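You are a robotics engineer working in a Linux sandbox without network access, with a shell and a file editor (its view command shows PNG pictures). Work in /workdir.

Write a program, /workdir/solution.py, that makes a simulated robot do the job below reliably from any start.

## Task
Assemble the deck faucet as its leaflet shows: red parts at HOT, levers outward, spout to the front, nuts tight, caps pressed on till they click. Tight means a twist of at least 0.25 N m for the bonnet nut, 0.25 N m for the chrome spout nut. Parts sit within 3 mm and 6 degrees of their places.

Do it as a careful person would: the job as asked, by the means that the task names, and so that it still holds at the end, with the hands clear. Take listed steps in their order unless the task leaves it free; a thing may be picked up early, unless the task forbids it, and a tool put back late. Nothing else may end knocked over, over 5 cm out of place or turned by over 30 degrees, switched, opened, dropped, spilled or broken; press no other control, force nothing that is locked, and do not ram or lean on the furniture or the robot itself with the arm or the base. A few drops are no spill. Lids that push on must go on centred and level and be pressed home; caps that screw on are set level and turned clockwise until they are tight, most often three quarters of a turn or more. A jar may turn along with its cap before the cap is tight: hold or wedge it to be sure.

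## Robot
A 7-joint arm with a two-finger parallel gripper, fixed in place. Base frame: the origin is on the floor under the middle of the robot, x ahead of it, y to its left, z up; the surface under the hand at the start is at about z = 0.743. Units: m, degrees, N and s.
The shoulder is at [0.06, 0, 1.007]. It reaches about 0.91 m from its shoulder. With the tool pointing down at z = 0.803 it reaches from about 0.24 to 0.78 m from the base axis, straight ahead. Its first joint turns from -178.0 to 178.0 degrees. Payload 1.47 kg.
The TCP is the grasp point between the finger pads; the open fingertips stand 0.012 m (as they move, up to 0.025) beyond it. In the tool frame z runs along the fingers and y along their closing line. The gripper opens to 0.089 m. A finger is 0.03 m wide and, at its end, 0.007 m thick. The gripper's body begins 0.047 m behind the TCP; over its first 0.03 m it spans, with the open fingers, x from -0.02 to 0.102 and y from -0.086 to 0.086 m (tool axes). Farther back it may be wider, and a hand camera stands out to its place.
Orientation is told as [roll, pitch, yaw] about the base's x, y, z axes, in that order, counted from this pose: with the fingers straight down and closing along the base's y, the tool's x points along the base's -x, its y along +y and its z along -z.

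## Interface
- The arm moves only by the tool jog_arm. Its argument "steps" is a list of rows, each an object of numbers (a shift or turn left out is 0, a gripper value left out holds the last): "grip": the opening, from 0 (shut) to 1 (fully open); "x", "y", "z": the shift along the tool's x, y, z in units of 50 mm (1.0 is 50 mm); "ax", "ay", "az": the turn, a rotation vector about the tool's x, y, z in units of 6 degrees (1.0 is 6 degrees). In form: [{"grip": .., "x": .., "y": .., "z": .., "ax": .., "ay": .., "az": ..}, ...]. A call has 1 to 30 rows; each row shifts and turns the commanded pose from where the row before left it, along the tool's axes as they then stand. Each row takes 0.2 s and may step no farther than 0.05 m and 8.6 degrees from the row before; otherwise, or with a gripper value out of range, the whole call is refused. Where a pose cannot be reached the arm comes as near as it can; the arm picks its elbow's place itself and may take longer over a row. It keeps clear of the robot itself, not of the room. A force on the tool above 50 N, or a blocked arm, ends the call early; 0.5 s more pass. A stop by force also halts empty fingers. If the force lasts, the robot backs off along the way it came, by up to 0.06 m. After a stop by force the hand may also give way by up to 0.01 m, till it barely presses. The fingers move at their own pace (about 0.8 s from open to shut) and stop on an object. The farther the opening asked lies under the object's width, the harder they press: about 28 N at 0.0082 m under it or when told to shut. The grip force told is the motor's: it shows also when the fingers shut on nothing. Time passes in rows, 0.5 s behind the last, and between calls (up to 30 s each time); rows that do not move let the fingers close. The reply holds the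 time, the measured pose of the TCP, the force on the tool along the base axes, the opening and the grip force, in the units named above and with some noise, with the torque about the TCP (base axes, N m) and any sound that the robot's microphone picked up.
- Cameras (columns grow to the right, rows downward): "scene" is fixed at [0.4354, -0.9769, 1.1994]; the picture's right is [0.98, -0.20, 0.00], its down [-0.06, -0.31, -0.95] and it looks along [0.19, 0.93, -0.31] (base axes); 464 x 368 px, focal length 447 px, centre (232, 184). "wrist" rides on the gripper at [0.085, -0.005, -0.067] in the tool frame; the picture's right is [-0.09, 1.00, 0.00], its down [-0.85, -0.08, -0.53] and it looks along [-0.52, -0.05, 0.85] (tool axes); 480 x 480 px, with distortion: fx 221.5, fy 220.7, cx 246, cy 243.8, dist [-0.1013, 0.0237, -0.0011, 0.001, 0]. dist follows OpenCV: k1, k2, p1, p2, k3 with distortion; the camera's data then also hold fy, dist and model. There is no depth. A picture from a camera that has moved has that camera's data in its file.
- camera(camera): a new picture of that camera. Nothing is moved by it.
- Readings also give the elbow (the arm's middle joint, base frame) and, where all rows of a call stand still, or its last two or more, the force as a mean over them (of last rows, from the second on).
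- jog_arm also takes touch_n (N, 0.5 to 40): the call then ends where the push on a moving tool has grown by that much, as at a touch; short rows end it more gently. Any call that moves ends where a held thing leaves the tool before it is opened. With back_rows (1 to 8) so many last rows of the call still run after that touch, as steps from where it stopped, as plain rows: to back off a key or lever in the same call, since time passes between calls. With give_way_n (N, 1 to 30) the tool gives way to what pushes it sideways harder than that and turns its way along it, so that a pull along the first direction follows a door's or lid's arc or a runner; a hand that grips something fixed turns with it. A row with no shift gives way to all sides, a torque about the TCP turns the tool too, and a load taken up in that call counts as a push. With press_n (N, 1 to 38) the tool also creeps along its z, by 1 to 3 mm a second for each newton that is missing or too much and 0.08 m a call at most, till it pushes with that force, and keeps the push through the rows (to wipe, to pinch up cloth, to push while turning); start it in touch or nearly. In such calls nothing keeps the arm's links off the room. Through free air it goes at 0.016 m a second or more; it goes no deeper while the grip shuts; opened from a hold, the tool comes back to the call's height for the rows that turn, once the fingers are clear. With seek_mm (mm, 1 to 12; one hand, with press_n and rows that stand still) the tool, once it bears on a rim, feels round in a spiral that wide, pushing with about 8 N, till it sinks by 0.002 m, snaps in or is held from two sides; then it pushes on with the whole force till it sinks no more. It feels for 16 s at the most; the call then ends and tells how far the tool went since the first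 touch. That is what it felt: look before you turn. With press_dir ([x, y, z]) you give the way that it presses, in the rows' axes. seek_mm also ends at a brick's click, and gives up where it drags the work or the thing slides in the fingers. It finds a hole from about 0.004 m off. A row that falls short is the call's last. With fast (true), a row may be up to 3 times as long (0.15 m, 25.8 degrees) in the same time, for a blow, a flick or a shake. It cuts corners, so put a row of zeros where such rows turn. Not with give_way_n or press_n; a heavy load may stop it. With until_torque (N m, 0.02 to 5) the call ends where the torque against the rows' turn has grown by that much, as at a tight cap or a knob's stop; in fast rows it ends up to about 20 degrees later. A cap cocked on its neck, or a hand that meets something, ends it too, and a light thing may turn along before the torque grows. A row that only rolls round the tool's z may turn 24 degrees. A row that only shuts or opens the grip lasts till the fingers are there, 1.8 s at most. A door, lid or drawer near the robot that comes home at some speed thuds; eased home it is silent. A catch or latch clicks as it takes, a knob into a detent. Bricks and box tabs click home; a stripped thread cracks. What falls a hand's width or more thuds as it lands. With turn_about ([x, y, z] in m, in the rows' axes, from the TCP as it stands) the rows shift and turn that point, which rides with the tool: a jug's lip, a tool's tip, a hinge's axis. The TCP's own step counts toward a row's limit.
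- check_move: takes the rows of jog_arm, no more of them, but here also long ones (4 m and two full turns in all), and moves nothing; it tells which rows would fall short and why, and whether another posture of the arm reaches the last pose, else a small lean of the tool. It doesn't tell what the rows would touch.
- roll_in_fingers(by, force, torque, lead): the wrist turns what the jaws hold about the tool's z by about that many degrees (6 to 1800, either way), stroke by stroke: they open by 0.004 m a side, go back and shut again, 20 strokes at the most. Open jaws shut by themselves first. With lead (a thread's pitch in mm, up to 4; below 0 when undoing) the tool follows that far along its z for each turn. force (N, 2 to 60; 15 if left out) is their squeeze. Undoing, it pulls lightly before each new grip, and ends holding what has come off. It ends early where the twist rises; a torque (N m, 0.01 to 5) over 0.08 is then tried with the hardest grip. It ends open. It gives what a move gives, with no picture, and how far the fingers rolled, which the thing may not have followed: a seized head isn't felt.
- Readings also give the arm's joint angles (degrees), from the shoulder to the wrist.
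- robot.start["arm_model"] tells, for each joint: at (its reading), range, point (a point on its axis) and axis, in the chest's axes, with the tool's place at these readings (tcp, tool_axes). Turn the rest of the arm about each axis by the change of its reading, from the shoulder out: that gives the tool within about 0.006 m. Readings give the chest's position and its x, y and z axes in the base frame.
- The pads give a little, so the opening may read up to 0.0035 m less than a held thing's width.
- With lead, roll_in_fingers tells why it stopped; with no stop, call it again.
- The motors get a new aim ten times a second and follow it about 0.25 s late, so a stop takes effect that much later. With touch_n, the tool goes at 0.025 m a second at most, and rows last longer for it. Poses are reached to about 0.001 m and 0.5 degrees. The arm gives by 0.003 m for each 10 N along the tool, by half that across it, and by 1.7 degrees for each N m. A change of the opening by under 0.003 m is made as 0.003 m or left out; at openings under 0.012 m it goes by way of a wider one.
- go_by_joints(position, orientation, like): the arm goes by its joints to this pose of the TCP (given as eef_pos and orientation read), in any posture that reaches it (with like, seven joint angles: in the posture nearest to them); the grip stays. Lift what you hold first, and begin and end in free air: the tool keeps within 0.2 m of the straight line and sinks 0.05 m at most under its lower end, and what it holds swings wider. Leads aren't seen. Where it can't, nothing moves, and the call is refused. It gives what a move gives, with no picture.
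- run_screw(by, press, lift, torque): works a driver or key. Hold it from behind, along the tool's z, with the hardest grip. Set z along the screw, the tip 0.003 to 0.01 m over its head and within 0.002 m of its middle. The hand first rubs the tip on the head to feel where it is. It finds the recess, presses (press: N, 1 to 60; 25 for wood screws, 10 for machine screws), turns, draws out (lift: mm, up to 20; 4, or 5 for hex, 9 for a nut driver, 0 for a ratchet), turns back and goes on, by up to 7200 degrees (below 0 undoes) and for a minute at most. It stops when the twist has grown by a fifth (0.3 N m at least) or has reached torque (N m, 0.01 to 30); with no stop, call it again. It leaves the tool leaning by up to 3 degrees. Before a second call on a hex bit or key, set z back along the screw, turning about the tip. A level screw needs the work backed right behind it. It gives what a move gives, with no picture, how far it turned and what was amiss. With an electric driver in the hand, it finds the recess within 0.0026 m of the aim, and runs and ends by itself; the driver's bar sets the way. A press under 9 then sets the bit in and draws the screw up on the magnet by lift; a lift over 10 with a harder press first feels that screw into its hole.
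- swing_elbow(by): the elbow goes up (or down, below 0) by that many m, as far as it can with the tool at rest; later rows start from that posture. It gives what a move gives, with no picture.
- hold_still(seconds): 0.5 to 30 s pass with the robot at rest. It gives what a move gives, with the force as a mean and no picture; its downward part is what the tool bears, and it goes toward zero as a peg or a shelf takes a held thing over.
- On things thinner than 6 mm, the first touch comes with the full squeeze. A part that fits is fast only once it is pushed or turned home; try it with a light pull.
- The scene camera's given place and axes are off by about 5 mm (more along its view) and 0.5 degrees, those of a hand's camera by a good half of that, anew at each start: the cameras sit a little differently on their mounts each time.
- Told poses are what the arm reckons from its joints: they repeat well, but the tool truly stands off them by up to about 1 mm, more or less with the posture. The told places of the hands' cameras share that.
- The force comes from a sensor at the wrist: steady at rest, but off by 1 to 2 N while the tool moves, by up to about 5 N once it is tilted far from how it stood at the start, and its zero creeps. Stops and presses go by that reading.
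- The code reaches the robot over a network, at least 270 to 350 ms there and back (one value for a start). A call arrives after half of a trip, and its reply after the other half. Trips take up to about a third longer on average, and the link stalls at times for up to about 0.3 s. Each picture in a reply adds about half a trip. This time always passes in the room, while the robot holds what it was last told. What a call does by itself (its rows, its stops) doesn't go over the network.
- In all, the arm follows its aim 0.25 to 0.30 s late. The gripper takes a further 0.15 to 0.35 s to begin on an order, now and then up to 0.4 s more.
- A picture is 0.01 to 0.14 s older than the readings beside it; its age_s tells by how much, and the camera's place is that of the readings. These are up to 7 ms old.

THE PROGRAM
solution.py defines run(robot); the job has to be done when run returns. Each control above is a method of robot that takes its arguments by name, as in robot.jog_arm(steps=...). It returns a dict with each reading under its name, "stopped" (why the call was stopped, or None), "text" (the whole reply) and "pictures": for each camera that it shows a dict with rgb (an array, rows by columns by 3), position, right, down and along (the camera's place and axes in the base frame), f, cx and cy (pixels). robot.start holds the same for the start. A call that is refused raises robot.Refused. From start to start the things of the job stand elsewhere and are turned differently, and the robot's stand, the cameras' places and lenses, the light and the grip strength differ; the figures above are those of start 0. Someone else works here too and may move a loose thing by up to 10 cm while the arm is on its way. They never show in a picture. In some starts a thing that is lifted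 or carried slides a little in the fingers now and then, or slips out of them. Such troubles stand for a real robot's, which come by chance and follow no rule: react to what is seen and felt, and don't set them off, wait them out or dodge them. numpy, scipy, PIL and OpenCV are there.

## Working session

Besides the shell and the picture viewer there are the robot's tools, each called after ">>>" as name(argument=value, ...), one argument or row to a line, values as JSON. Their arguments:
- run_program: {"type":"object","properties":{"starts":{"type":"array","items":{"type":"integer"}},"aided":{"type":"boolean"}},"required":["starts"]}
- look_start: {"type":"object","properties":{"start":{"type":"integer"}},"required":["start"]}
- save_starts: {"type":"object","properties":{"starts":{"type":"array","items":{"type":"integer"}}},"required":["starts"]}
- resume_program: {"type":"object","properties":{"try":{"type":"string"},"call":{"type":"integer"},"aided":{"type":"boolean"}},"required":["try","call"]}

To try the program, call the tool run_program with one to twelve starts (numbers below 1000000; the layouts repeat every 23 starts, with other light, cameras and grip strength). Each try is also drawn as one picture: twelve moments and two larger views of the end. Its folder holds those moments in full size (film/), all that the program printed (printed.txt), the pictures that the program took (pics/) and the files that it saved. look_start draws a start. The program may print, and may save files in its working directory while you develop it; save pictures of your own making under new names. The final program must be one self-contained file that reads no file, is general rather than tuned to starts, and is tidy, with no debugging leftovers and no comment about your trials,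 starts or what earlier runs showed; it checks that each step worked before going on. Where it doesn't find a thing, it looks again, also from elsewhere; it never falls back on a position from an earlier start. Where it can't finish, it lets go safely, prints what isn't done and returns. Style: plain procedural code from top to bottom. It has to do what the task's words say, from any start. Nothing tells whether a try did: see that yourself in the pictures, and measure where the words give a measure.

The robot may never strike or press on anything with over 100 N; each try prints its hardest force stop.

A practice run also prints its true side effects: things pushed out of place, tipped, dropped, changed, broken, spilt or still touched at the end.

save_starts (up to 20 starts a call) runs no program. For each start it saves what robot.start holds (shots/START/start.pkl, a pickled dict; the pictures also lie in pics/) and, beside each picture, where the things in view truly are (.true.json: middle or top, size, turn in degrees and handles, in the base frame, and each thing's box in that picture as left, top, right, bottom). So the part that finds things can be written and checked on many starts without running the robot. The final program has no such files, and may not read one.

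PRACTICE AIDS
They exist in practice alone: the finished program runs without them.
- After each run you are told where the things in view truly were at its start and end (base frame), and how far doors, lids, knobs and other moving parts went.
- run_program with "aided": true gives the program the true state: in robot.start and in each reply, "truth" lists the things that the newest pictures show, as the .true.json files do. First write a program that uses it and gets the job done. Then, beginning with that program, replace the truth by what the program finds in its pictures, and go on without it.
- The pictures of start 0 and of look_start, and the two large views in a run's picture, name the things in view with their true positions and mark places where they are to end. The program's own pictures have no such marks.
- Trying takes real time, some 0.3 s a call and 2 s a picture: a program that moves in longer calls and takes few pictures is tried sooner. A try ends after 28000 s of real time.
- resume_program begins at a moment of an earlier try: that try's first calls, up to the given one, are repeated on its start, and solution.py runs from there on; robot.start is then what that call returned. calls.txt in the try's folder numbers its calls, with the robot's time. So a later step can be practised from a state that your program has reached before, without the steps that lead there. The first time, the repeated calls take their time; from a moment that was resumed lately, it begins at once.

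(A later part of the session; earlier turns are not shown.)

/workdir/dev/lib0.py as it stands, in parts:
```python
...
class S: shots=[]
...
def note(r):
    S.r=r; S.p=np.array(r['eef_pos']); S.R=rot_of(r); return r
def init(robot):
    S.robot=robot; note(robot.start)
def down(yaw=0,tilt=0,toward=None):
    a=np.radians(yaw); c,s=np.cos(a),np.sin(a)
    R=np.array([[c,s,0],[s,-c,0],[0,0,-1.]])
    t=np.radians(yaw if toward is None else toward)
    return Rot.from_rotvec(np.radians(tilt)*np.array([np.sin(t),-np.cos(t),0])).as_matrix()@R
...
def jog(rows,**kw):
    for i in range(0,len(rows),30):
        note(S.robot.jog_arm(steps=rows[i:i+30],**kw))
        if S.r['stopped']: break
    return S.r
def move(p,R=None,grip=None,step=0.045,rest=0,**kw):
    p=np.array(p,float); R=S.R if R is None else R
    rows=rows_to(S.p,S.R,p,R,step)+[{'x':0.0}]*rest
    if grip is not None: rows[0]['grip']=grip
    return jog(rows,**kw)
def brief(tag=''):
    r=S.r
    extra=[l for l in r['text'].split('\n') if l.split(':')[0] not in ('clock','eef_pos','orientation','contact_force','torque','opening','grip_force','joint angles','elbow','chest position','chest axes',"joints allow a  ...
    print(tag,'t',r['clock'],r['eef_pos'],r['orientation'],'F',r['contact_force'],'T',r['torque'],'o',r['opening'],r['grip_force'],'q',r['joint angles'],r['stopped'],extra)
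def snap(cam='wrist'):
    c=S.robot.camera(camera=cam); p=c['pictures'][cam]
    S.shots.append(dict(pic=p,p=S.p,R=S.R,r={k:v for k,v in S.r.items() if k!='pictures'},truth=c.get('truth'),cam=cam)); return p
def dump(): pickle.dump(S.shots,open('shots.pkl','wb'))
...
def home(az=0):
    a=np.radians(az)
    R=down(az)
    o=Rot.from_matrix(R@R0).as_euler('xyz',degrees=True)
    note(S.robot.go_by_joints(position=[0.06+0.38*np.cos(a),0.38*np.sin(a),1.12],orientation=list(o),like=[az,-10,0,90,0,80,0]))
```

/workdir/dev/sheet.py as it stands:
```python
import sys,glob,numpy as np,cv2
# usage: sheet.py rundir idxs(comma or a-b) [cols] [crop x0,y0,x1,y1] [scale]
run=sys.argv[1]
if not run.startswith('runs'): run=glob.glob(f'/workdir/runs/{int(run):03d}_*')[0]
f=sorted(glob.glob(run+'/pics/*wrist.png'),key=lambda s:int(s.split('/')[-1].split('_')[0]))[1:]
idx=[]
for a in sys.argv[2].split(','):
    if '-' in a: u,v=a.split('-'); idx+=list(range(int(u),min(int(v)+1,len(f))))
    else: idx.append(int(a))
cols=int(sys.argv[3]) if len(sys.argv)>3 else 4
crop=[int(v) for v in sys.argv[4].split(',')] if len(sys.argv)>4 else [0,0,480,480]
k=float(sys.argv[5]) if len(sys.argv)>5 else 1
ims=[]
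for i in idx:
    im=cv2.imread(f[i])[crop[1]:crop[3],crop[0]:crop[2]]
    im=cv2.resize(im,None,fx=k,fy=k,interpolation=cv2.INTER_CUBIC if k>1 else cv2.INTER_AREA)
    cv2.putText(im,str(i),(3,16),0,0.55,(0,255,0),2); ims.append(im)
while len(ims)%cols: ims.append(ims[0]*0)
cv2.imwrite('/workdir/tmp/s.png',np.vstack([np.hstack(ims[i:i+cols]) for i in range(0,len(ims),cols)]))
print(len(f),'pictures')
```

View /workdir/tmp/s.png

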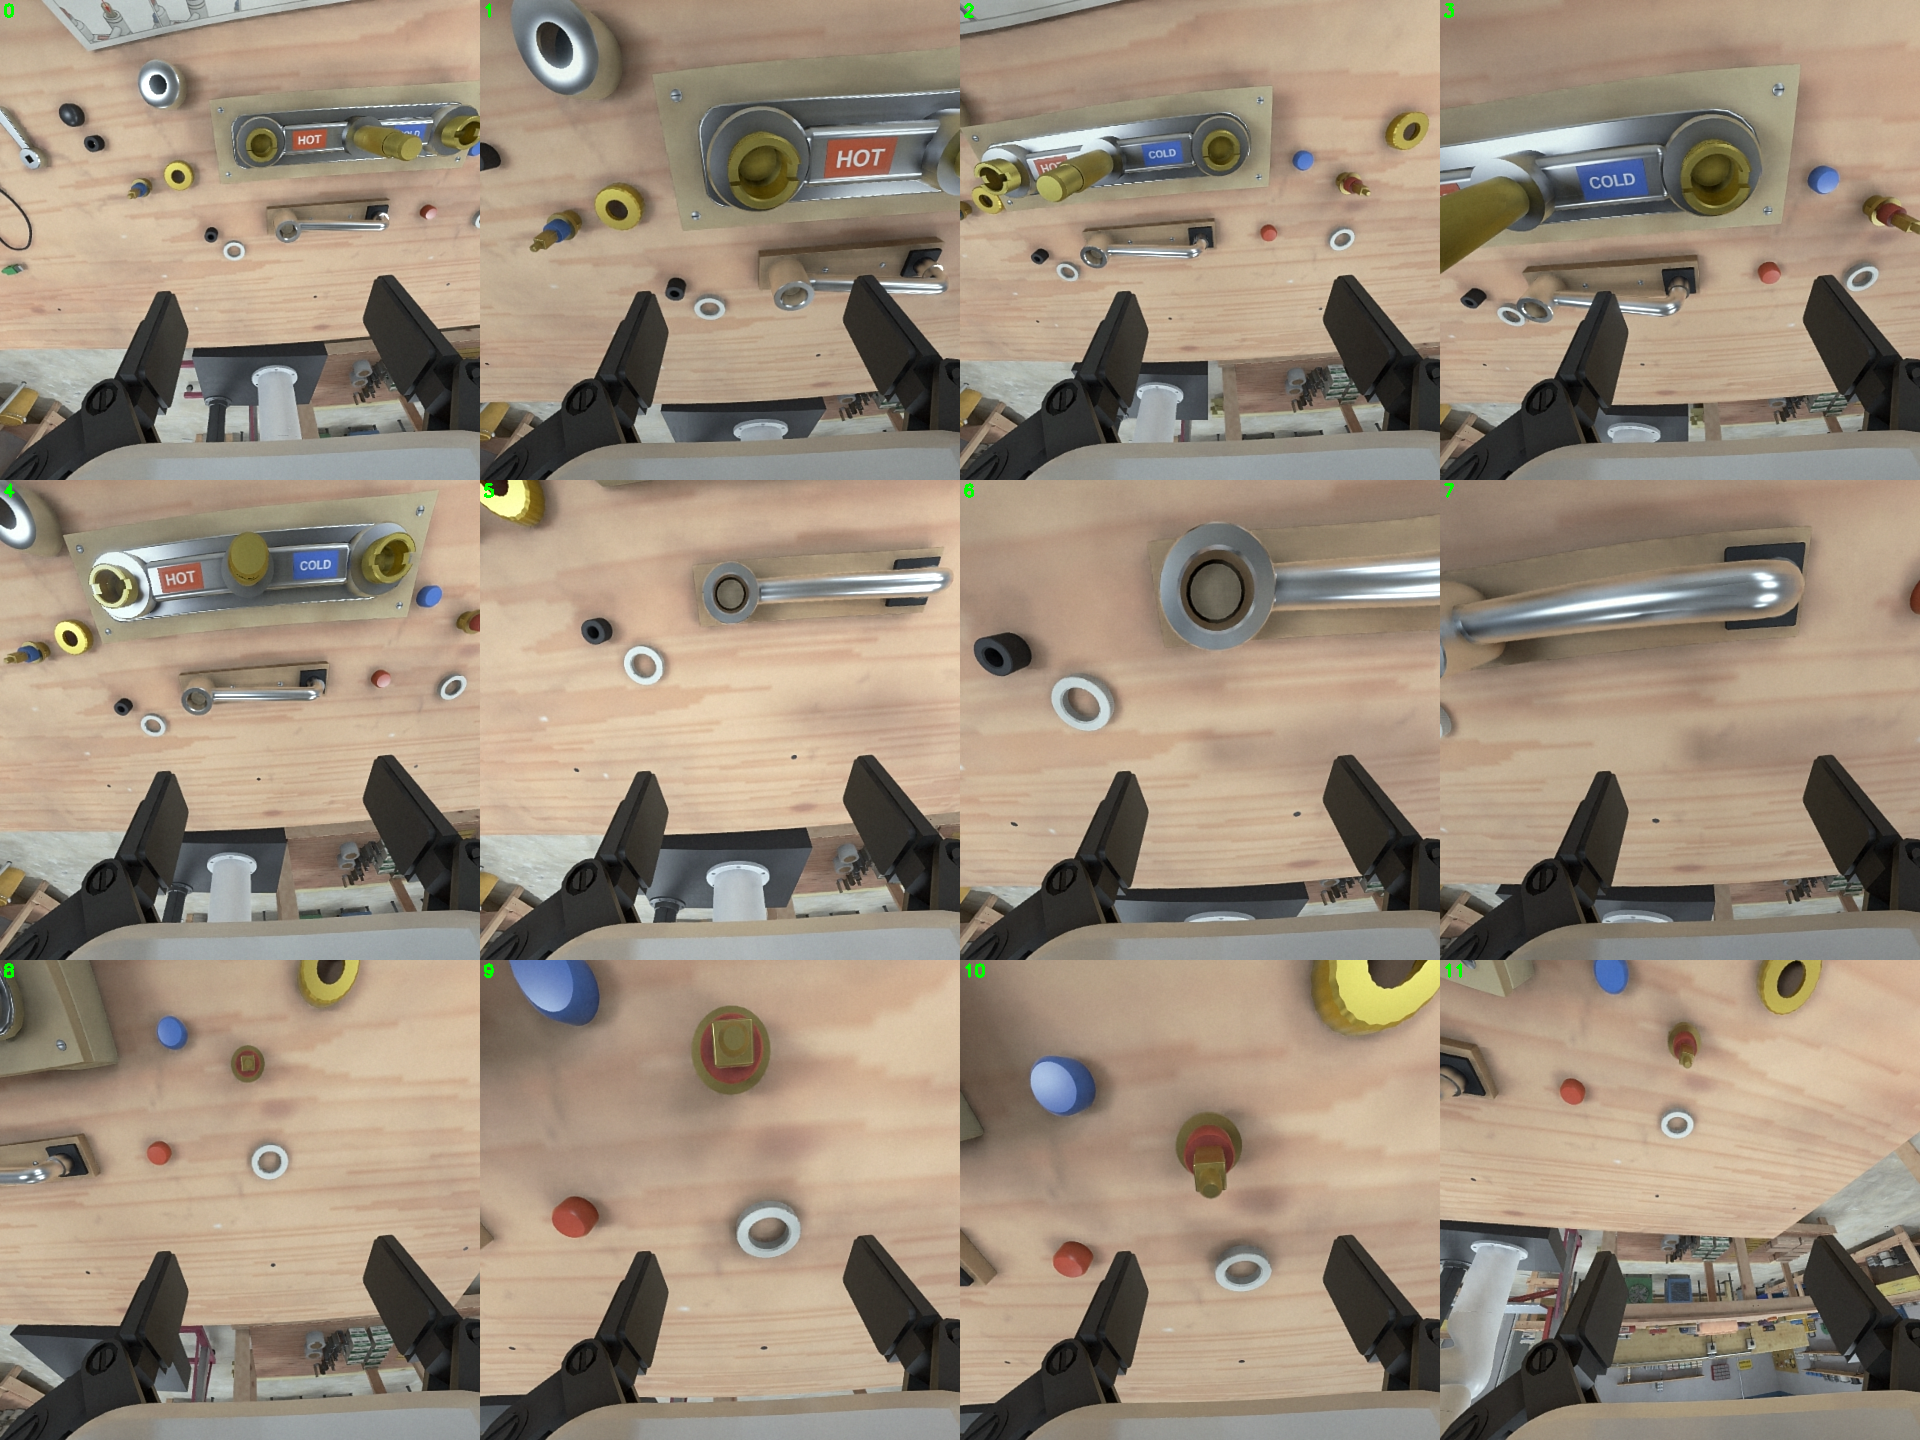

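```bash
cd /workdir && python3 dev/sheet.py 5 14,16,18,21 2 0,0,480,360 2
```

```text
22 pictures
```

View /workdir/tmp/s.png

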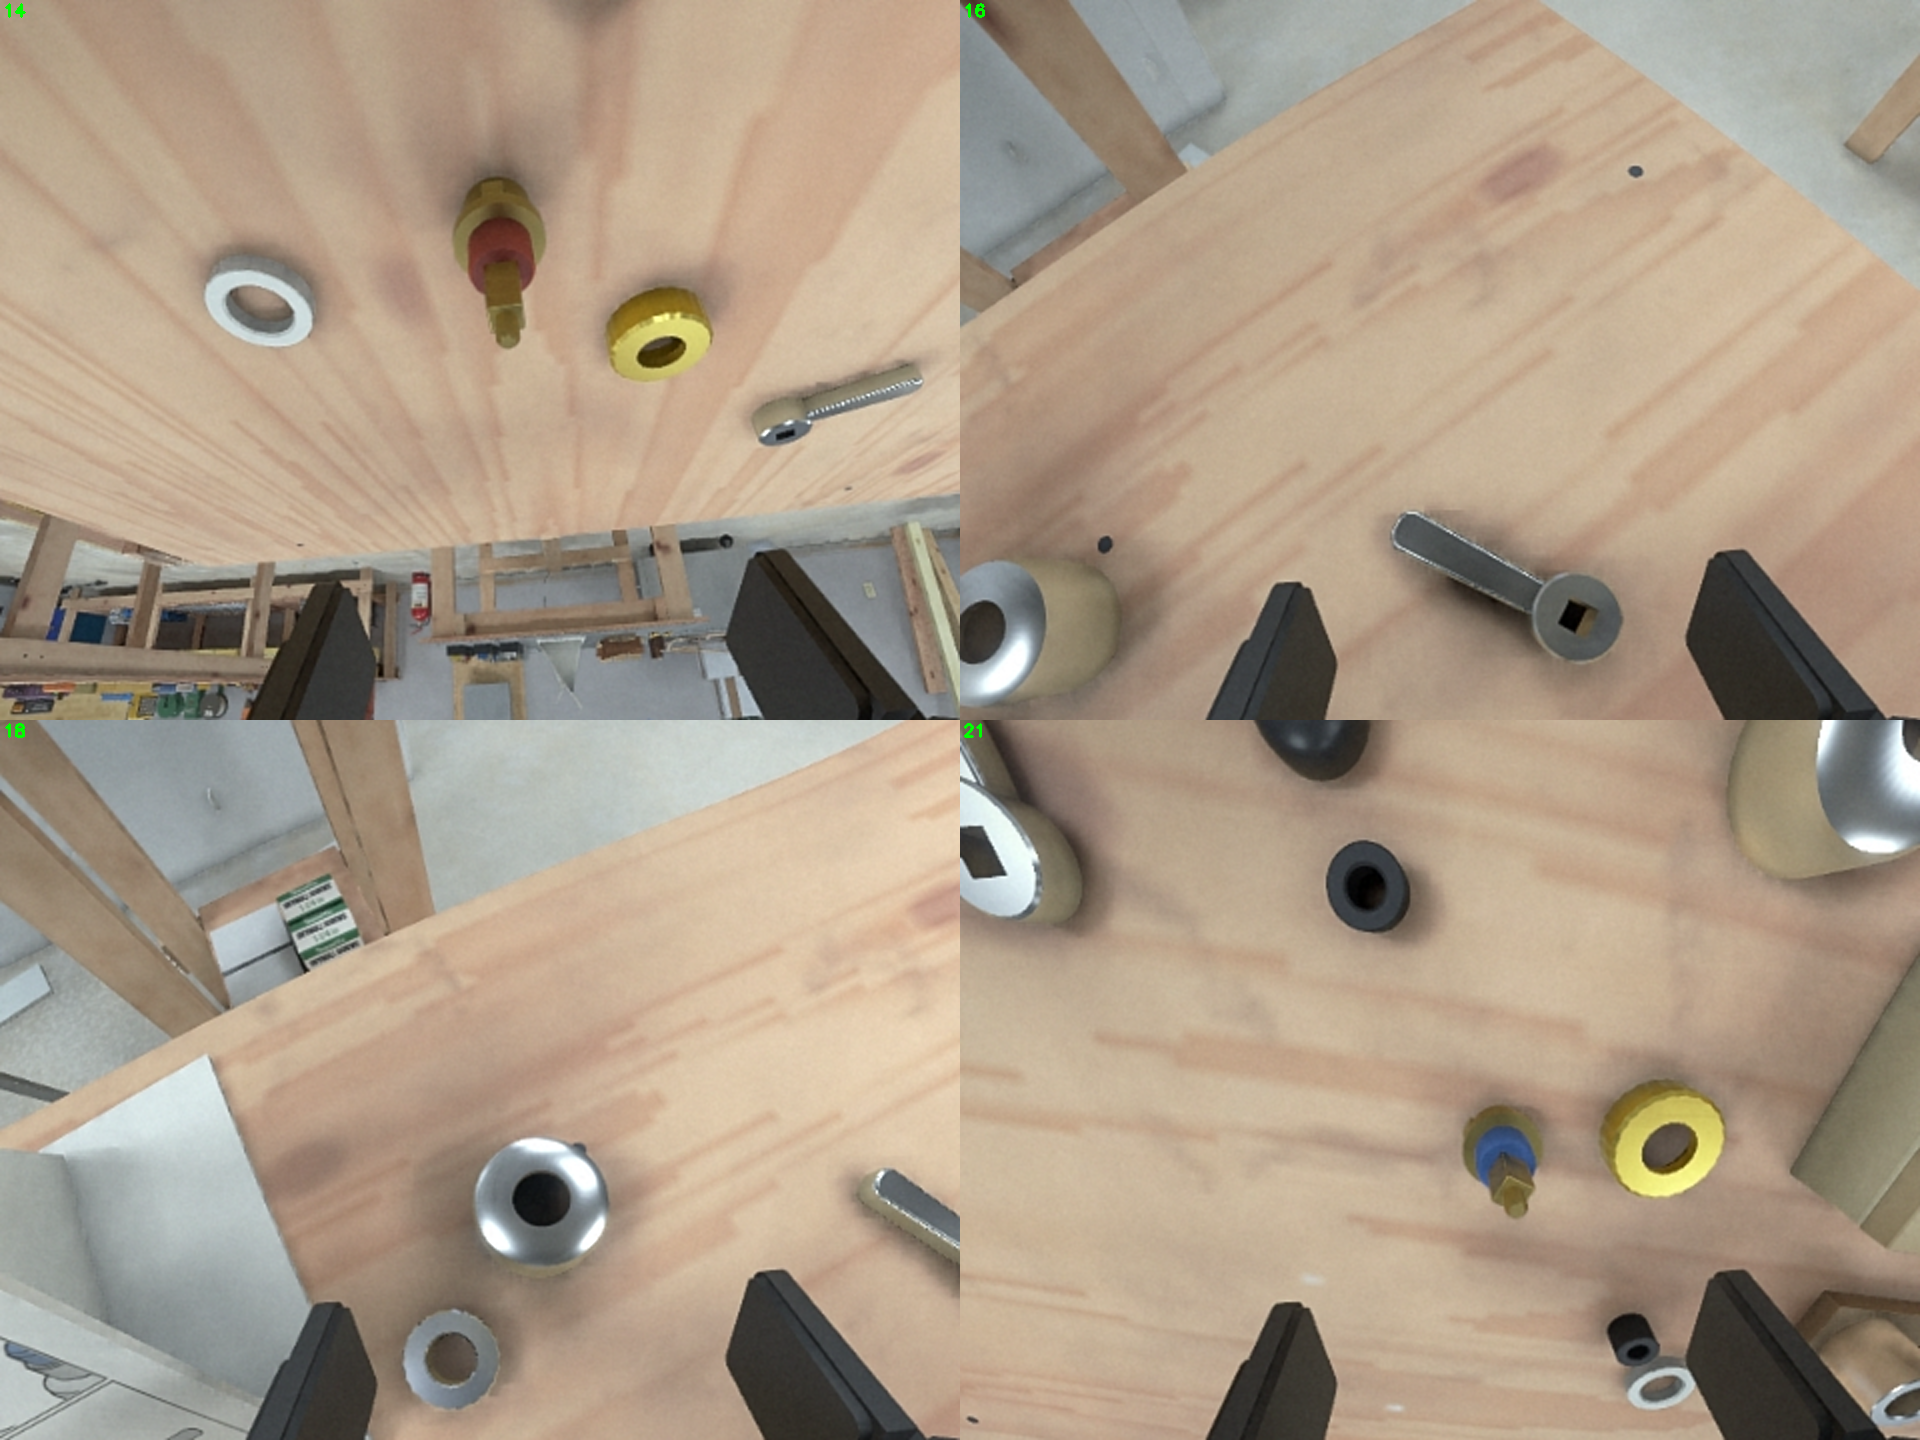

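```bash
cd /workdir && cat dev/lib0.py > solution.py; cat >> solution.py <<'EOF'
def run(robot):
    init(robot)
    home(-10)
    def b(tag): print(tag,S.r['clock'],S.r['eef_pos'],S.r['orientation'],S.r['contact_force'],S.r['opening'],S.r['stopped'])
    for z in (0.98,0.83):
        for yaw in (-100,-10,80) if z>0.9 else (80,-10,-100):
            move([0.40,-0.1,z],down(yaw),rest=3); snap()
    move([0.40,-0.1,0.83],down(0)); b('mv')
    for i in range(3): jog([{'x':0.0}]); b('still')
    note(robot.hold_still(seconds=2)); b('hold')
    for ax in 'xy':
        for sg in (1,-1):
            for i in range(5): jog([{ax:sg*0.006}]); b('%s%+d*0.3mm'%(ax,sg))
    for i in range(3):
        jog([{'x':0.4,'y':0.4}]); b('+20'); jog([{'x':0.0}]); b('still')
        jog([{'x':-0.4,'y':-0.4}]); b('-20'); jog([{'x':0.0}]); b('still')
    for i in range(2):
        jog([{'x':0.05,'y':0.05}]*8); b('+20slow')
        jog([{'x':-0.05,'y':-0.05}]*8); b('-20slow')
    for g in (1,0.7,0.55,0.4,0.25,0.1,0):
        move([0.40,-0.1,0.776],down(0),grip=g,rest=4); snap()
        jog([{'z':0.02}]*26,touch_n=3); brief('touch %s'%g)
        note(robot.hold_still(seconds=0.6)); b('hold')
    move([0.40,-0.1,0.9],down(0),grip=1)
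    b('up')
    print(robot.check_move(steps=[{'x':6.0},{'x':3.0}]))
    dump()
EOF
```

```text
(no output)
```

>>> run_program(
  starts=[0],
  aided=true,
)

```text
start 0: the program ran to its end; ended at 133 s after 84 calls; force stops 0; side effects: none; picture: runs/006_start0/film.png
truly, at the start (base frame, m): rubber valve seat middle [0.52, 0.131, 0.751], turned -129.0 degrees; red valve cartridge middle [0.633, -0.301, 0.769], turned -86.0 degrees; chrome valve cover middle [0.72, 0.17, 0.759], turned -69.0 degrees; faucet lever middle [0.672, 0.382, 0.751], turned 19.0 degrees; white bearing ring middle [0.488, 0.096, 0.747], turned -87.0 degrees; rubber valve seat middle [0.661, 0.277, 0.751], turned -112.0 degrees; blue valve cartridge middle [0.601, 0.222, 0.769], turned -102.0 degrees; chrome valve cover middle [0.877, -0.268, 0.759], turned -99.0 degrees; faucet lever middle [0.805, -0.418, 0.751], turned 30.0 degrees; white bearing ring middle [0.549, -0.323, 0.747], turned -39.0 degrees; swing spout middle [0.55, -0.047, 0.778], turned 5.0 degrees; bonnet nut middle [0.615, 0.168, 0.75], turned -56.0 degrees; red index button middle [0.559, -0.214, 0.749], turned -90.0 degrees; bonnet nut middle [0.693, -0.356, 0.75], turned -75.0 degrees; blue index button middle [0.657, -0.242, 0.749], turned -104.0 degrees; chrome spout nut middle [0.839, -0.217, 0.749], turned -55.0 degrees
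truly, at the end (base frame, m): rubber valve seat middle [0.52, 0.131, 0.751], turned -129.0 degrees; red valve cartridge middle [0.633, -0.301, 0.769], turned -86.0 degrees; faucet lever middle [0.672, 0.382, 0.751], turned 19.0 degrees; white bearing ring middle [0.488, 0.096, 0.747], turned -87.0 degrees; rubber valve seat middle [0.661, 0.277, 0.751], turned -112.0 degrees; blue valve cartridge middle [0.601, 0.222, 0.769], turned -102.0 degrees; chrome valve cover middle [0.877, -0.268, 0.759], turned -99.0 degrees; faucet lever middle [0.805, -0.418, 0.751], turned 30.0 degrees; white bearing ring middle [0.549, -0.323, 0.747], turned -39.0 degrees; swing spout middle [0.55, -0.047, 0.778], turned 5.0 degrees; bonnet nut middle [0.615, 0.168, 0.75], turned -56.0 degrees; red index button middle [0.559, -0.214, 0.749], turned -90.0 degrees; bonnet nut middle [0.693, -0.356, 0.75], turned -75.0 degrees; blue index button middle [0.657, -0.242, 0.749], turned -104.0 degrees; chrome spout nut middle [0.839, -0.217, 0.749], turned -55.0 degrees
he arm is stretched; short by 0.087 m and 0.0 degrees; no clear posture reaches the last pose from here)', 'would fall short': 'row 2 (row 2: the arm is stretched; short by 0.087 m and 0.0 degrees; no clear posture reaches the last pose from here)', 'truth': [{'name': 'rubber valve seat', 'centre': [0.52, 0.131, 0.751], 'size': [0.02, 0.02, 0.016], 'yaw': -129.0, 'tilt': 0, 'foot_top_z': [0.743, 0.759]}, {'name': 'red valve cartridge', 'centre': [0.633, -0.301, 0.769], 'size': [0.026, 0.026, 0.053], 'yaw': -86.0, 'tilt': 0, 'foot_top_z': [0.743, 0.796]}, {'name': 'faucet lever', 'centre': [0.672, 0.382, 0.751], 'size': [0.079, 0.027, 0.016], 'yaw': 19.0, 'tilt': 0, 'foot_top_z': [0.743, 0.759]}, {'name': 'white bearing ring',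 'centre': [0.488, 0.096, 0.747], 'size': [0.036, 0.036, 0.008], 'yaw': -87.0, 'tilt': 0, 'foot_top_z': [0.743, 0.751]}, {'name': 'rubber valve seat', 'centre': [0.661, 0.277, 0.751], 'size': [0.02, 0.02, 0.016], 'yaw': -112.0, 'tilt': 0, 'foot_top_z': [0.743, 0.759]}, {'name': 'blue valve cartridge', 'centre': [0.601, 0.222, 0.769], 'size': [0.026, 0.026, 0.053], 'yaw': -102.0, 'tilt': 0, 'foot_top_z': [0.743, 0.796]}, {'name': 'chrome valve cover', 'centre': [0.877, -0.268, 0.759], 'size': [0.049, 0.049, 0.032], 'yaw': -99.0, 'tilt': 0, 'foot_top_z': [0.743, 0.775]}, {'name': 'faucet lever', 'centre': [0.805, -0.418, 0.751], 'size': [0.079, 0.027, 0.016], 'yaw': 30.0, 'tilt': 0, 'foot_top_z': [0.743, 0.759]}, {'name': 'white bearing ring', 'centre': [0.549, -0.323, 0.747], 'size': [0.036, 0.036, 0.008], 'yaw': -39.0, 'tilt': 0, 'foot_top_z': [0.743, 0.751]}, {'name': 'swing spout', 'centre': [0.55, -0.047, 0.778], 'size': [0.036, 0.167, 0.047], 'yaw': 5.0, 'tilt': 0, 'foot_top_z': [0.755, 0.801]}, {'name': 'bonnet nut', 'centre': [0.615, 0.168, 0.75], 'size': [0.04, 0.04, 0.015], 'yaw': -56.0, 'tilt': 0, 'foot_top_z': [0.743, 0.758]}, {'name': 'red index button', 'centre': [0.559, -0.214, 0.749], 'size': [0.022, 0.022, 0.013], 'yaw': -90.0, 'tilt': 0, 'foot_top_z': [0.743, 0.755]}, {'name': 'bonnet nut', 'centre': [0.693, -0.356, 0.75], 'size': [0.04, 0.04, 0.015], 'yaw': -75.0, 'tilt': 0, 'foot_top_z': [0.743, 0.758]}, {'name': 'blue index button', 'centre': [0.657, -0.242, 0.749], 'size': [0.022, 0.022, 0.013], 'yaw': -104.0, 'tilt': 0, 'foot_top_z': [0.743, 0.755]}, {'name': 'chrome spout nut', 'centre': [0.839, -0.217, 0.749], 'size': [0.036, 0.036, 0.012], 'yaw': -55.0, 'tilt': 0, 'foot_top_z': [0.743, 0.755]}], 'pictures': {}}
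```

```bash
cd /workdir; cut -c1-420 runs/006_start0/printed.txt
```

```text
mv 31.3 [0.4004, -0.0999, 0.8301] [0.1, 0.1, 180.0] [-0.2, 0.0, -0.2] 0.0887 None
still 32.4 [0.4004, -0.1, 0.8301] [0.1, 0.1, 179.8] [-0.2, -0.1, 0.1] 0.0887 None
still 33.4 [0.4004, -0.1, 0.8301] [0.1, 0.1, 179.8] [-0.1, 0.2, 0.0] 0.0887 None
still 34.5 [0.4004, -0.1, 0.8301] [0.1, 0.1, 179.8] [-0.2, 0.2, 0.0] 0.0887 None
hold 37.3 [0.4004, -0.1, 0.8301] [0.1, 0.1, 179.8] [0.0, 0.1, 0.0] 0.0887 None
x+1*0.3mm 38.4 [0.4004, -0.1, 0.8301] [0.1, 0.1, 179.8] [-0.2, 0.0, -0.1] 0.0887 None
x+1*0.3mm 39.4 [0.4004, -0.1, 0.8301] [0.1, 0.1, 179.8] [-0.1, 0.2, 0.2] 0.0887 None
x+1*0.3mm 40.5 [0.4014, -0.0998, 0.8301] [0.1, 0.1, 179.8] [-0.2, 0.1, 0.1] 0.0887 None
x+1*0.3mm 41.5 [0.4014, -0.0999, 0.8301] [0.1, 0.1, 179.8] [-0.2, 0.1, 0.0] 0.0887 None
x+1*0.3mm 42.6 [0.4013, -0.0999, 0.8301] [0.1, 0.1, 179.8] [0.1, 0.1, 0.0] 0.0887 None
x-1*0.3mm 43.6 [0.4013, -0.0999, 0.8301] [0.1, 0.1, 179.8] [-0.1, 0.0, 0.1] 0.0887 None
x-1*0.3mm 44.7 [0.4013, -0.0999, 0.8301] [0.1, 0.1, 179.8] [-0.2, -0.1, 0.0] 0.0887 None
x-1*0.3mm 45.7 [0.4013, -0.0999, 0.8301] [0.1, 0.1, 179.8] [-0.3, 0.1, -0.1] 0.0887 None
x-1*0.3mm 46.8 [0.4005, -0.0997, 0.8302] [0.1, 0.1, 179.8] [0.2, 0.0, -0.2] 0.0887 None
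x-1*0.3mm 47.8 [0.4005, -0.0997, 0.8302] [0.1, 0.1, 179.8] [0.1, 0.1, -0.2] 0.0887 None
y+1*0.3mm 48.9 [0.4005, -0.0997, 0.8302] [0.1, 0.1, 179.8] [0.1, 0.0, -0.2] 0.0887 None
y+1*0.3mm 49.9 [0.4002, -0.1007, 0.8302] [0.1, 0.1, 179.8] [0.1, 0.0, 0.2] 0.0887 None
y+1*0.3mm 51.0 [0.4002, -0.1006, 0.8302] [0.1, 0.1, 179.8] [0.1, 0.2, 0.1] 0.0887 None
y+1*0.3mm 52.0 [0.4002, -0.1006, 0.8302] [0.1, 0.1, 179.8] [0.0, 0.1, 0.1] 0.0887 None
y+1*0.3mm 53.1 [0.4, -0.1017, 0.8302] [0.1, 0.1, 179.8] [-0.3, 0.0, 0.0] 0.0887 None
y-1*0.3mm 54.1 [0.4001, -0.1016, 0.8302] [0.1, 0.1, 179.8] [-0.1, 0.0, -0.1] 0.0887 None
y-1*0.3mm 55.2 [0.4002, -0.1006, 0.8302] [0.1, 0.1, 179.8] [0.0, 0.0, 0.1] 0.0887 None
y-1*0.3mm 56.3 [0.4002, -0.1007, 0.8302] [0.1, 0.1, 179.8] [0.1, -0.2, 0.1] 0.0887 None
y-1*0.3mm 57.3 [0.4002, -0.1007, 0.8302] [0.1, 0.1, 179.8] [0.0, -0.1, 0.0] 0.0887 None
y-1*0.3mm 58.4 [0.4006, -0.0995, 0.8302] [0.1, 0.1, 179.8] [0.0, -0.1, 0.3] 0.0887 None
+20 59.4 [0.42, -0.1207, 0.83] [0.1, 0.0, 179.8] [-0.2, -0.1, -0.4] 0.0887 None
still 60.5 [0.4197, -0.1202, 0.83] [0.1, 0.1, 179.8] [-0.3, 0.3, -0.2] 0.0887 None
-20 61.5 [0.4, -0.1001, 0.8305] [0.2, 0.1, 179.8] [-0.1, -0.9, -0.1] 0.0887 None
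still 62.6 [0.4001, -0.1005, 0.8304] [0.1, 0.1, 179.8] [-0.2, -0.6, 0.1] 0.0887 None
+20 63.6 [0.4196, -0.1205, 0.8297] [0.1, 0.0, 179.8] [0.0, 0.1, -0.2] 0.0887 None
still 64.7 [0.4194, -0.12, 0.8298] [0.1, 0.1, 179.8] [0.0, 0.3, 0.1] 0.0887 None
-20 65.8 [0.4002, -0.0997, 0.8302] [0.2, 0.2, 179.8] [-0.1, 0.0, 0.1] 0.0887 None
still 66.8 [0.4, -0.0998, 0.8299] [0.1, 0.1, 179.8] [-0.1, -0.1, 0.2] 0.0887 None
+20 67.9 [0.4203, -0.1208, 0.8294] [0.1, 0.0, 179.8] [0.0, 0.2, 0.0] 0.0887 None
still 68.9 [0.4201, -0.1204, 0.8295] [0.1, 0.1, 179.8] [-0.1, 0.1, 0.2] 0.0887 None
-20 70.0 [0.3998, -0.0992, 0.8299] [0.2, 0.2, 179.8] [-0.3, 0.2, 0.3] 0.0887 None
still 71.0 [0.4, -0.1001, 0.8298] [0.1, 0.1, 179.8] [0.0, 0.3, 0.0] 0.0887 None
+20slow 73.5 [0.4202, -0.1199, 0.83] [0.1, 0.0, 179.8] [-0.4, 0.1, 0.0] 0.0887 None
-20slow 75.9 [0.4005, -0.0997, 0.8301] [0.2, 0.1, 179.8] [0.1, 0.0, 0.2] 0.0887 None
+20slow 78.4 [0.4203, -0.1199, 0.8293] [0.1, 0.0, 179.8] [-0.2, 0.2, 0.0] 0.0887 None
-20slow 80.8 [0.4, -0.1, 0.8301] [0.2, 0.1, 179.8] [-0.3, 0.0, 0.3] 0.0887 None
touch 1 t 88.8 [0.4001, -0.1004, 0.7553] [0.0, -0.2, -179.8] F [0.0, 0.2, 0.7] T [-0.03, 0.0, 0.01] o 0.0887 0.0 q [-1.4, 6.1, -14.3, 152.7, 4.0, 21.5, -19.5] stopped in row 23: the force on the tool changed by as much as was asked; the commanded pose now lies on the row's line, as far along as the tool got ["stopped in row 23: the force on the tool changed by as much as was asked; the commanded pose now lies on the 
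hold 90.2 [0.4001, -0.1004, 0.7553] [0.0, -0.2, -179.8] [0.2, 0.2, 0.5] 0.0887 None
touch 0.7 t 96.3 [0.4001, -0.0996, 0.7636] [0.0, -0.2, 179.7] F [-0.6, 0.2, 0.5] T [-0.03, -0.06, 0.01] o 0.0619 0.3 q [-1.1, 4.3, -14.7, 152.8, 2.7, 23.2, -18.0] stopped in row 15: the force on the tool changed by as much as was asked; the commanded pose now lies on the row's line, as far along as the tool got ["stopped in row 15: the force on the tool changed by as much as was asked; the commanded pose now lies on 
hold 97.7 [0.4003, -0.0997, 0.7636] [0.0, -0.2, 179.7] [-0.3, 0.2, 0.5] 0.0619 None
touch 0.55 t 103.2 [0.3998, -0.0996, 0.766] [0.1, 0.3, -179.8] F [-0.2, 0.0, 0.5] T [0.0, -0.02, 0.01] o 0.0488 0.1 q [-1.2, 3.6, -14.7, 153.2, 2.3, 23.0, -18.3] stopped in row 12: the force on the tool changed by as much as was asked; the commanded pose now lies on the row's line, as far along as the tool got ["stopped in row 12: the force on the tool changed by as much as was asked; the commanded pose now lies on t
hold 104.6 [0.3998, -0.0996, 0.766] [0.1, 0.3, -179.8] [-0.2, 0.3, 0.4] 0.0488 None
touch 0.4 t 109.9 [0.4, -0.1009, 0.7673] [0.0, -0.2, 179.7] F [-0.8, 0.1, 1.3] T [-0.01, -0.03, 0.01] o 0.0359 0.1 q [-1.2, 3.5, -14.9, 152.7, 2.2, 24.0, -17.8] stopped in row 11: the force on the tool changed by as much as was asked; the commanded pose now lies on the row's line, as far along as the tool got ["stopped in row 11: the force on the tool changed by as much as was asked; the commanded pose now lies on th
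hold 111.3 [0.4001, -0.1009, 0.7673] [0.0, -0.2, 179.7] [-0.3, 0.1, 0.5] 0.0359 None
touch 0.25 t 116.5 [0.4, -0.0996, 0.7682] [0.0, 0.0, -179.8] F [-0.1, -0.1, 1.1] T [0.02, 0.01, 0.01] o 0.022 0.1 q [-1.2, 3.3, -14.8, 152.9, 2.0, 23.9, -18.0] stopped in row 10: the force on the tool changed by as much as was asked; the commanded pose now lies on the row's line, as far along as the tool got ["stopped in row 10: the force on the tool changed by as much as was asked; the commanded pose now lies on the
hold 117.9 [0.4001, -0.0996, 0.7682] [0.0, 0.0, -179.8] [-0.1, -0.2, 0.5] 0.022 None
touch 0.1 t 123.1 [0.4001, -0.0995, 0.7677] [0.0, 0.0, -179.8] F [0.0, -0.3, 0.5] T [0.03, 0.02, 0.01] o 0.008 0.0 q [-1.2, 3.3, -14.7, 152.9, 2.0, 23.9, -18.0] stopped in row 10: the force on the tool changed by as much as was asked; the commanded pose now lies on the row's line, as far along as the tool got ["stopped in row 10: the force on the tool changed by as much as was asked; the commanded pose now lies on th
hold 124.5 [0.4001, -0.0995, 0.7677] [0.0, 0.0, -179.8] [0.0, -0.4, 0.2] 0.008 None
touch 0 t 129.8 [0.3996, -0.1004, 0.7673] [0.0, 0.0, 179.7] F [0.0, -0.3, 0.5] T [0.04, 0.0, 0.01] o 0.0 21.9 q [-1.3, 3.5, -14.8, 152.9, 2.1, 23.7, -17.7] stopped in row 11: the force on the tool changed by as much as was asked; the commanded pose now lies on the row's line, as far along as the tool got ["stopped in row 11: the force on the tool changed by as much as was asked; the commanded pose now lies on the row
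hold 131.2 [0.3996, -0.1004, 0.7674] [0.0, 0.0, 179.7] [-0.2, -0.3, 0.4] 0.0 None
up 132.6 [0.3993, -0.1003, 0.9005] [0.1, 0.3, -179.9] [-0.2, -0.3, 0.2] 0.0887 None
{'stopped': None, 'text': 'would fall short: row 2 (row 2: the arm is stretched; short by 0.087 m and 0.0 degrees; no clear posture reaches the last pose from here)', 'would fall short': 'row 2 (row 2: the arm is stretched; short by 0.087 m and 0.0 degrees; no clear posture reaches the last pose from here)', 'truth': [{'name': 'rubber valve seat', 'centre': [0.52, 0.131, 0.751], 'size': [0.02, 0.02, 0.016], 'yaw': -1
```

```bash
cd /workdir && cat > dev/vis0.py <<'EOF'
import numpy as np, cv2, pickle
from scipy.spatial.transform import Rotation as Rot
from scipy.optimize import least_squares
np.set_printoptions(precision=4,suppress=True,linewidth=200)
def campose(pic,cal):
    A=np.array([pic['right'],pic['down'],pic['along']]).T
    u,_,vt=np.linalg.svd(A); A=u@vt
    return np.array(pic['position'])+A@cal[:3], A@Rot.from_rotvec(cal[3:6]).as_matrix()
def project(pic,cal,P):
    c,A=campose(pic,cal)
    q=(np.asarray(P)-c)@A
    z=np.maximum(q[...,2],1e-4); x=q[...,0]/z; y=q[...,1]/z
    k1,k2,p1,p2,k3=pic.get('dist',np.zeros(5))
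    r2=np.minimum(x*x+y*y,9); d=1+r2*(k1+r2*(k2+r2*k3))
    return np.stack([pic['f']*(x*d+2*p1*x*y+p2*(r2+2*x*x))+pic['cx']+OFF,pic.get('fy',pic['f'])*(y*d+p1*(r2+2*y*y)+2*p2*x*y)+pic['cy']+OFF],-1)
OFF=0.0
def rays(pic,uv):
    K=np.array([[pic['f'],0,pic['cx']+OFF],[0,pic.get('fy',pic['f']),pic['cy']+OFF],[0,0,1]])
    n=cv2.undistortPointsIter(np.asarray(uv,float).reshape(-1,1,2),K,np.array(pic.get('dist',np.zeros(5)),float),None,None,(3,50,1e-6)).reshape(-1,2)
    return np.c_[n,np.ones(len(n))]
def hit(pic,cal,ray,z):
    c,A=campose(pic,cal); d=ray@A.T
    return c+d*((z-c[2])/d[:,2])[:,None]
def ortho(pic,cal,centre,z,half,res,yaw=0,interp=cv2.INTER_CUBIC):
    hx,hy=np.broadcast_to(half,2)
    a=np.arange(-round(hx/res),round(hx/res)+1)*res; b=np.arange(-round(hy/res),round(hy/res)+1)*res
    X,Y=np.meshgrid(a,b,indexing='ij'); c,s=np.cos(np.radians(yaw)),np.sin(np.radians(yaw))
    P=np.stack([centre[0]+c*X-s*Y,centre[1]+s*X+c*Y,np.full_like(X,z)],-1)
    uv=project(pic,cal,P).astype(np.float32)
    return cv2.remap(pic['rgb'],uv[...,0],uv[...,1],interp),uv,P
def triang(obs,cal):
    M=np.zeros((3,3));b=np.zeros(3)
    for pic,uv in obs:
        c,A=campose(pic,cal); d=A@rays(pic,[uv])[0]; d/=np.linalg.norm(d); Q=np.eye(3)-np.outer(d,d); M+=Q;b+=Q@c
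    return np.linalg.solve(M,b)
EOF
cat > dev/cal_test.py <<'EOF'
import sys; sys.path.insert(0,'dev')
from vis0 import *
import vis0,time
sh=pickle.load(open('runs/006_start0/shots.pkl','rb'))[:6]
sh5=pickle.load(open('runs/005_start0/shots.pkl','rb'))
def feats(pic):
    g=cv2.cvtColor(pic['rgb'],cv2.COLOR_RGB2GRAY)
    g=pic['rgb'][...,1].astype(np.float32)
    g=np.clip(128+600*(np.log(cv2.GaussianBlur(g,(0,0),0.8)+10)-np.log(cv2.GaussianBlur(g,(0,0),15)+10)),0,255).astype(np.uint8)
    m=np.zeros(g.shape,np.uint8); m[:270]=255
    k,d=cv2.SIFT_create(contrastThreshold=0.02).detectAndCompute(g,m)
    return rays(pic,[p.pt for p in k]),d
def ofeats(pic,cal,z):
    c,A=campose(pic,cal); h=c[2]-z; res=0.0008 if h>0.2 else 0.0006
    ctr=c+A[:,2]*h*0.6
    im,uv,P=ortho(pic,cal,ctr,z,min(1.2*h,0.3),res)
    m=((uv[...,0]>6)&(uv[...,0]<473)&(uv[...,1]>6)&(uv[...,1]<270))
    g=np.log(im[...,1].astype(np.float32)+10); w=m.astype(np.float32)
    lo=cv2.GaussianBlur(g*w,(0,0),0.015/res)/(cv2.GaussianBlur(w,(0,0),0.015/res)+1e-6)
    g=np.clip(128+500*cv2.GaussianBlur((g-lo)*w,(0,0),0.0008/res),0,255).astype(np.uint8)
    k,d=cv2.SIFT_create(contrastThreshold=0.02,enable_precise_upscale=True).detectAndCompute(g,cv2.erode(m.astype(np.uint8),np.ones((15,15))))
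    pt=np.array([p.pt for p in k]); W=P[0,0]+np.c_[pt[:,1],pt[:,0],0*pt[:,0]]*res
    return (W-c)@A,d,W
def calib(pics,z0=0.74):
    F=[ofeats(p,np.zeros(6),z0) for p in pics]; M=[]
    for i in range(len(pics)):
        for j in range(i):
            ms=[m[0] for m in cv2.BFMatcher().knnMatch(F[i][1],F[j][1],k=2) if m[0].distance<0.8*m[1].distance]
            a=np.array([m.queryIdx for m in ms],int);b=np.array([m.trainIdx for m in ms],int)
            ok=np.linalg.norm(F[i][2][a]-F[j][2][b],axis=1)<0.02
            if ok.sum()>5: M.append((i,j,F[i][0][a[ok]],F[j][0][b[ok]]))
    print([(i,j,len(a)) for i,j,a,b in M][:20])
    def f(x): return np.concatenate([(hit(pics[i],x,a,x[6])-hit(pics[j],x,b,x[6]))[:,:2].ravel()/0.0003 for i,j,a,b in M]+[x[:3]/0.004,x[3:6]/0.006])
    x=np.r_[np.zeros(6),z0]
    for sc in (10,1): x=least_squares(f,x,loss='cauchy',f_scale=sc,x_scale=0.001).x
    r=f(x); print('n',len(r)//2,'med mm',np.median(abs(r))*0.3,x*1000)
    A=campose(pics[0],np.zeros(6))[1]; 
    return x
t=time.time()
x=calib([s['pic'] for s in sh]);print(time.time()-t)
Rt=sh[0]['R'].T@campose(sh[0]['pic'],np.zeros(6))[1]
print('tool frame',Rt@x[:3]*1000,np.degrees(Rt@x[3:6]))
x=calib([s['pic'] for s in sh5])
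print('tool frame',Rt@x[:3]*1000,np.degrees(Rt@x[3:6]))
x=calib([s['pic'] for s in sh+sh5])
print('tool frame',Rt@x[:3]*1000,np.degrees(Rt@x[3:6]))
np.save('tmp/cal0.npy',x)
EOF
python3 dev/cal_test.py
```

```text
[(1, 0, 137), (2, 0, 139), (2, 1, 121), (3, 0, 34), (3, 1, 42), (3, 2, 46), (4, 0, 17), (4, 1, 23), (4, 2, 19), (4, 3, 11), (5, 0, 40), (5, 1, 46), (5, 2, 47), (5, 3, 27), (5, 4, 8)]
n 760 med mm 0.4791797984456114 [  3.917   14.6753 -13.6802   1.4508 -33.9942  61.6501 767.0387]
1.0357115268707275
tool frame [ -5.6352   3.4561 -19.343 ] [-0.206   0.0552  4.0289]
[(1, 0, 58), (2, 0, 32), (3, 0, 7), (3, 2, 54), (4, 0, 80), (4, 1, 22), (4, 2, 46), (4, 3, 17), (5, 0, 34), (5, 4, 38), (6, 4, 8), (6, 5, 25), (7, 5, 12), (7, 6, 12), (8, 2, 65), (8, 4, 21), (9, 2, 7), (9, 8, 22), (10, 8, 11), (10, 9, 9)]
n 2792 med mm 0.6215273656536707 [ -1.2291   2.4521   6.7657   0.474    1.9805   0.3256 743.0972]
tool frame [-5.5043 -1.7544  4.4635] [-0.1084  0.0173 -0.0437]
[(1, 0, 137), (2, 0, 139), (2, 1, 121), (3, 0, 34), (3, 1, 42), (3, 2, 46), (4, 0, 17), (4, 1, 23), (4, 2, 19), (4, 3, 11), (5, 0, 40), (5, 1, 46), (5, 2, 47), (5, 3, 27), (5, 4, 8), (6, 0, 11), (6, 1, 13), (6, 2, 8), (6, 3, 8), (7, 6, 58)]
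n 4399 med mm 0.6009450253144366 [ -1.3817   2.6271   6.7268   0.6599   2.3733   0.2831 743.1201]
tool frame [-5.6181 -1.9179  4.3382] [-0.1272  0.0263 -0.0576]
```

```bash
cd /workdir && cat > dev/cal_test2.py <<'EOF'
exec(open('dev/cal_test.py').read().split('def calib')[0])
pics=[s['pic'] for s in sh+sh5]
x0=np.load('tmp/cal0.npy')
F=[ofeats(p,x0,x0[6]) for p in pics]; M=[]
for i in range(len(pics)):
    for j in range(i):
        ms=[m[0] for m in cv2.BFMatcher().knnMatch(F[i][1],F[j][1],k=2) if m[0].distance<0.8*m[1].distance]
        a=np.array([m.queryIdx for m in ms],int);b=np.array([m.trainIdx for m in ms],int)
        ok=np.linalg.norm(F[i][2][a]-F[j][2][b],axis=1)<0.004
        if ok.sum()>5: M.append((i,j,project(pics[i],x0,F[i][2][a[ok]]),project(pics[j],x0,F[j][2][b[ok]])))
def mod(p,y):
    q=dict(p); q['f']=p['f']*(1+y[0]); q['fy']=p['fy']*(1+y[1]); q['cx']=p['cx']+200*y[2]; q['cy']=p['cy']+200*y[3]; q['dist']=p['dist']+np.r_[y[4:8],0]; return q
def run(M,intr,poses=False):
    def f(x,raw=False):
        P=[mod(p,x[7:15]*intr) for p in pics]
        C=[x[:6]+(x[15+6*i:21+6*i] if poses else 0) for i in range(len(P))]
        r=[(project(P[j],C[j],hit(P[i],C[i],rays(P[i],a),x[6]))-b) for i,j,a,b in M]
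        if raw: return r
        return np.concatenate([v.ravel()/0.3 for v in r]+[x[:3]/0.004,x[3:6]/0.006,x[7:15]/0.05,x[15:]/0.001])
    x=np.r_[x0,np.zeros(8+(6*len(pics) if poses else 0))]
    x=least_squares(f,x,loss='cauchy',x_scale=0.001,max_nfev=15).x
    r=f(x,True); print('med px',np.median(abs(np.concatenate(r))),x[:7]*1000,x[7:15])
    if poses: print(x[15:].reshape(-1,6)*1000)
run(M,0);run(M,1)
run([m for m in M if m[0]<6],0);run([m for m in M if m[0]<6],1)
run(M,1,True)
EOF
time python3 dev/cal_test2.py
```

```text
med px 0.46741646472939635 [ -1.3717   2.5067   6.703    0.3837   2.1043   0.484  743.0135] [0. 0. 0. 0. 0. 0. 0. 0.]
med px 0.45559609991462935 [ -1.747    2.3947   6.8971   2.2388   0.1689   0.1791 743.0154] [ 0.0007  0.0011 -0.0042 -0.0026 -0.0021  0.0016  0.0004 -0.    ]
med px 0.3887630702715228 [ -1.072    7.0382  -0.1135   0.9206  -0.1074   4.7167 751.6739] [0. 0. 0. 0. 0. 0. 0. 0.]
med px 0.36521527547493804 [ -2.0133   2.8404   1.1407  19.1518  -2.7301   1.4143 748.2234] [-0.0219 -0.0135 -0.0062 -0.0366 -0.0023  0.0032  0.0017 -0.0001]
med px 0.415231698877065 [ -1.2087   0.9414   8.3858   5.5323   0.793    1.4643 742.0021] [-0.0036 -0.0009 -0.0019 -0.0092 -0.0016  0.0013  0.0007  0.0002]
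[[-0.0461 -0.1487  0.6003  0.5578 -0.836  -0.7095]
 [-0.27    0.1342  0.6091  0.3834  0.0156  0.1858]
 [ 0.4948 -0.5443  0.4367 -1.9271 -1.4374 -1.0616]
 [-0.1378  0.244  -0.1081  0.0306 -0.4343  0.2197]
 [ 0.2572  0.5167 -0.2463 -0.1894 -3.3068 -0.1087]
 [ 0.0324  0.4047  0.0374 -0.0725 -2.4666  1.5872]
 [-0.2745 -0.3468 -0.1714  0.5457  0.4813  0.0437]
 [ 0.3073  0.03   -0.6172  0.1498  0.5439 -0.4085]
 [ 0.293  -0.0422  0.3161 -0.2551 -0.2559  0.2316]
 [-0.032   0.116  -0.5586  0.0413 -0.1021  0.2544]
 [ 0.5482 -0.2213  0.0854  0.0215 -0.9879  0.2128]
 [-0.6513  0.0709 -0.2446 -0.4403 -0.0464 -0.1016]
 [-0.1183  0.0425 -0.3913 -0.0391  0.1742  0.9435]
 [ 0.     -0.      0.      0.     -0.     -0.    ]
 [ 0.201  -0.7696  0.134  -4.5495  0.1448  0.1323]
 [ 0.1928  0.8164 -0.2268  0.193  -0.0849 -0.4241]
 [ 0.3714  0.561   0.0526 -0.2786  0.1121 -1.3124]
 [ 0.254  -0.1072  0.3919 -0.5248  0.1621  0.2025]
 [-0.2363 -0.4861  0.3128 -1.3661  1.3976  0.5366]
 [-0.5722  0.1586  0.5414  0.2604  0.4609  0.2485]
 [-0.4501  0.3663 -0.4409  1.0954  0.4411 -0.064 ]
 [ 0.443  -0.2837 -0.1326 -0.0818 -0.1835 -0.1646]
 [ 0.0746  0.1638 -0.0775 -0.2153  0.2283 -0.4732]
 [ 0.0553  0.749   0.3341  5.4055  0.0141  0.5504]
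 [-0.1963 -0.2652  0.1132  0.737  -0.2517  0.1677]
 [-0.6649 -0.1789  0.3525  0.2285  3.272  -1.038 ]
 [-0.1782 -0.469  -0.4921 -0.0772  0.1406  0.2919]
 [-0.0102 -0.1799 -0.4626 -0.104   0.0817 -2.4021]]
real	0m34.034s
user	0m41.063s
sys	0m0.336s
```

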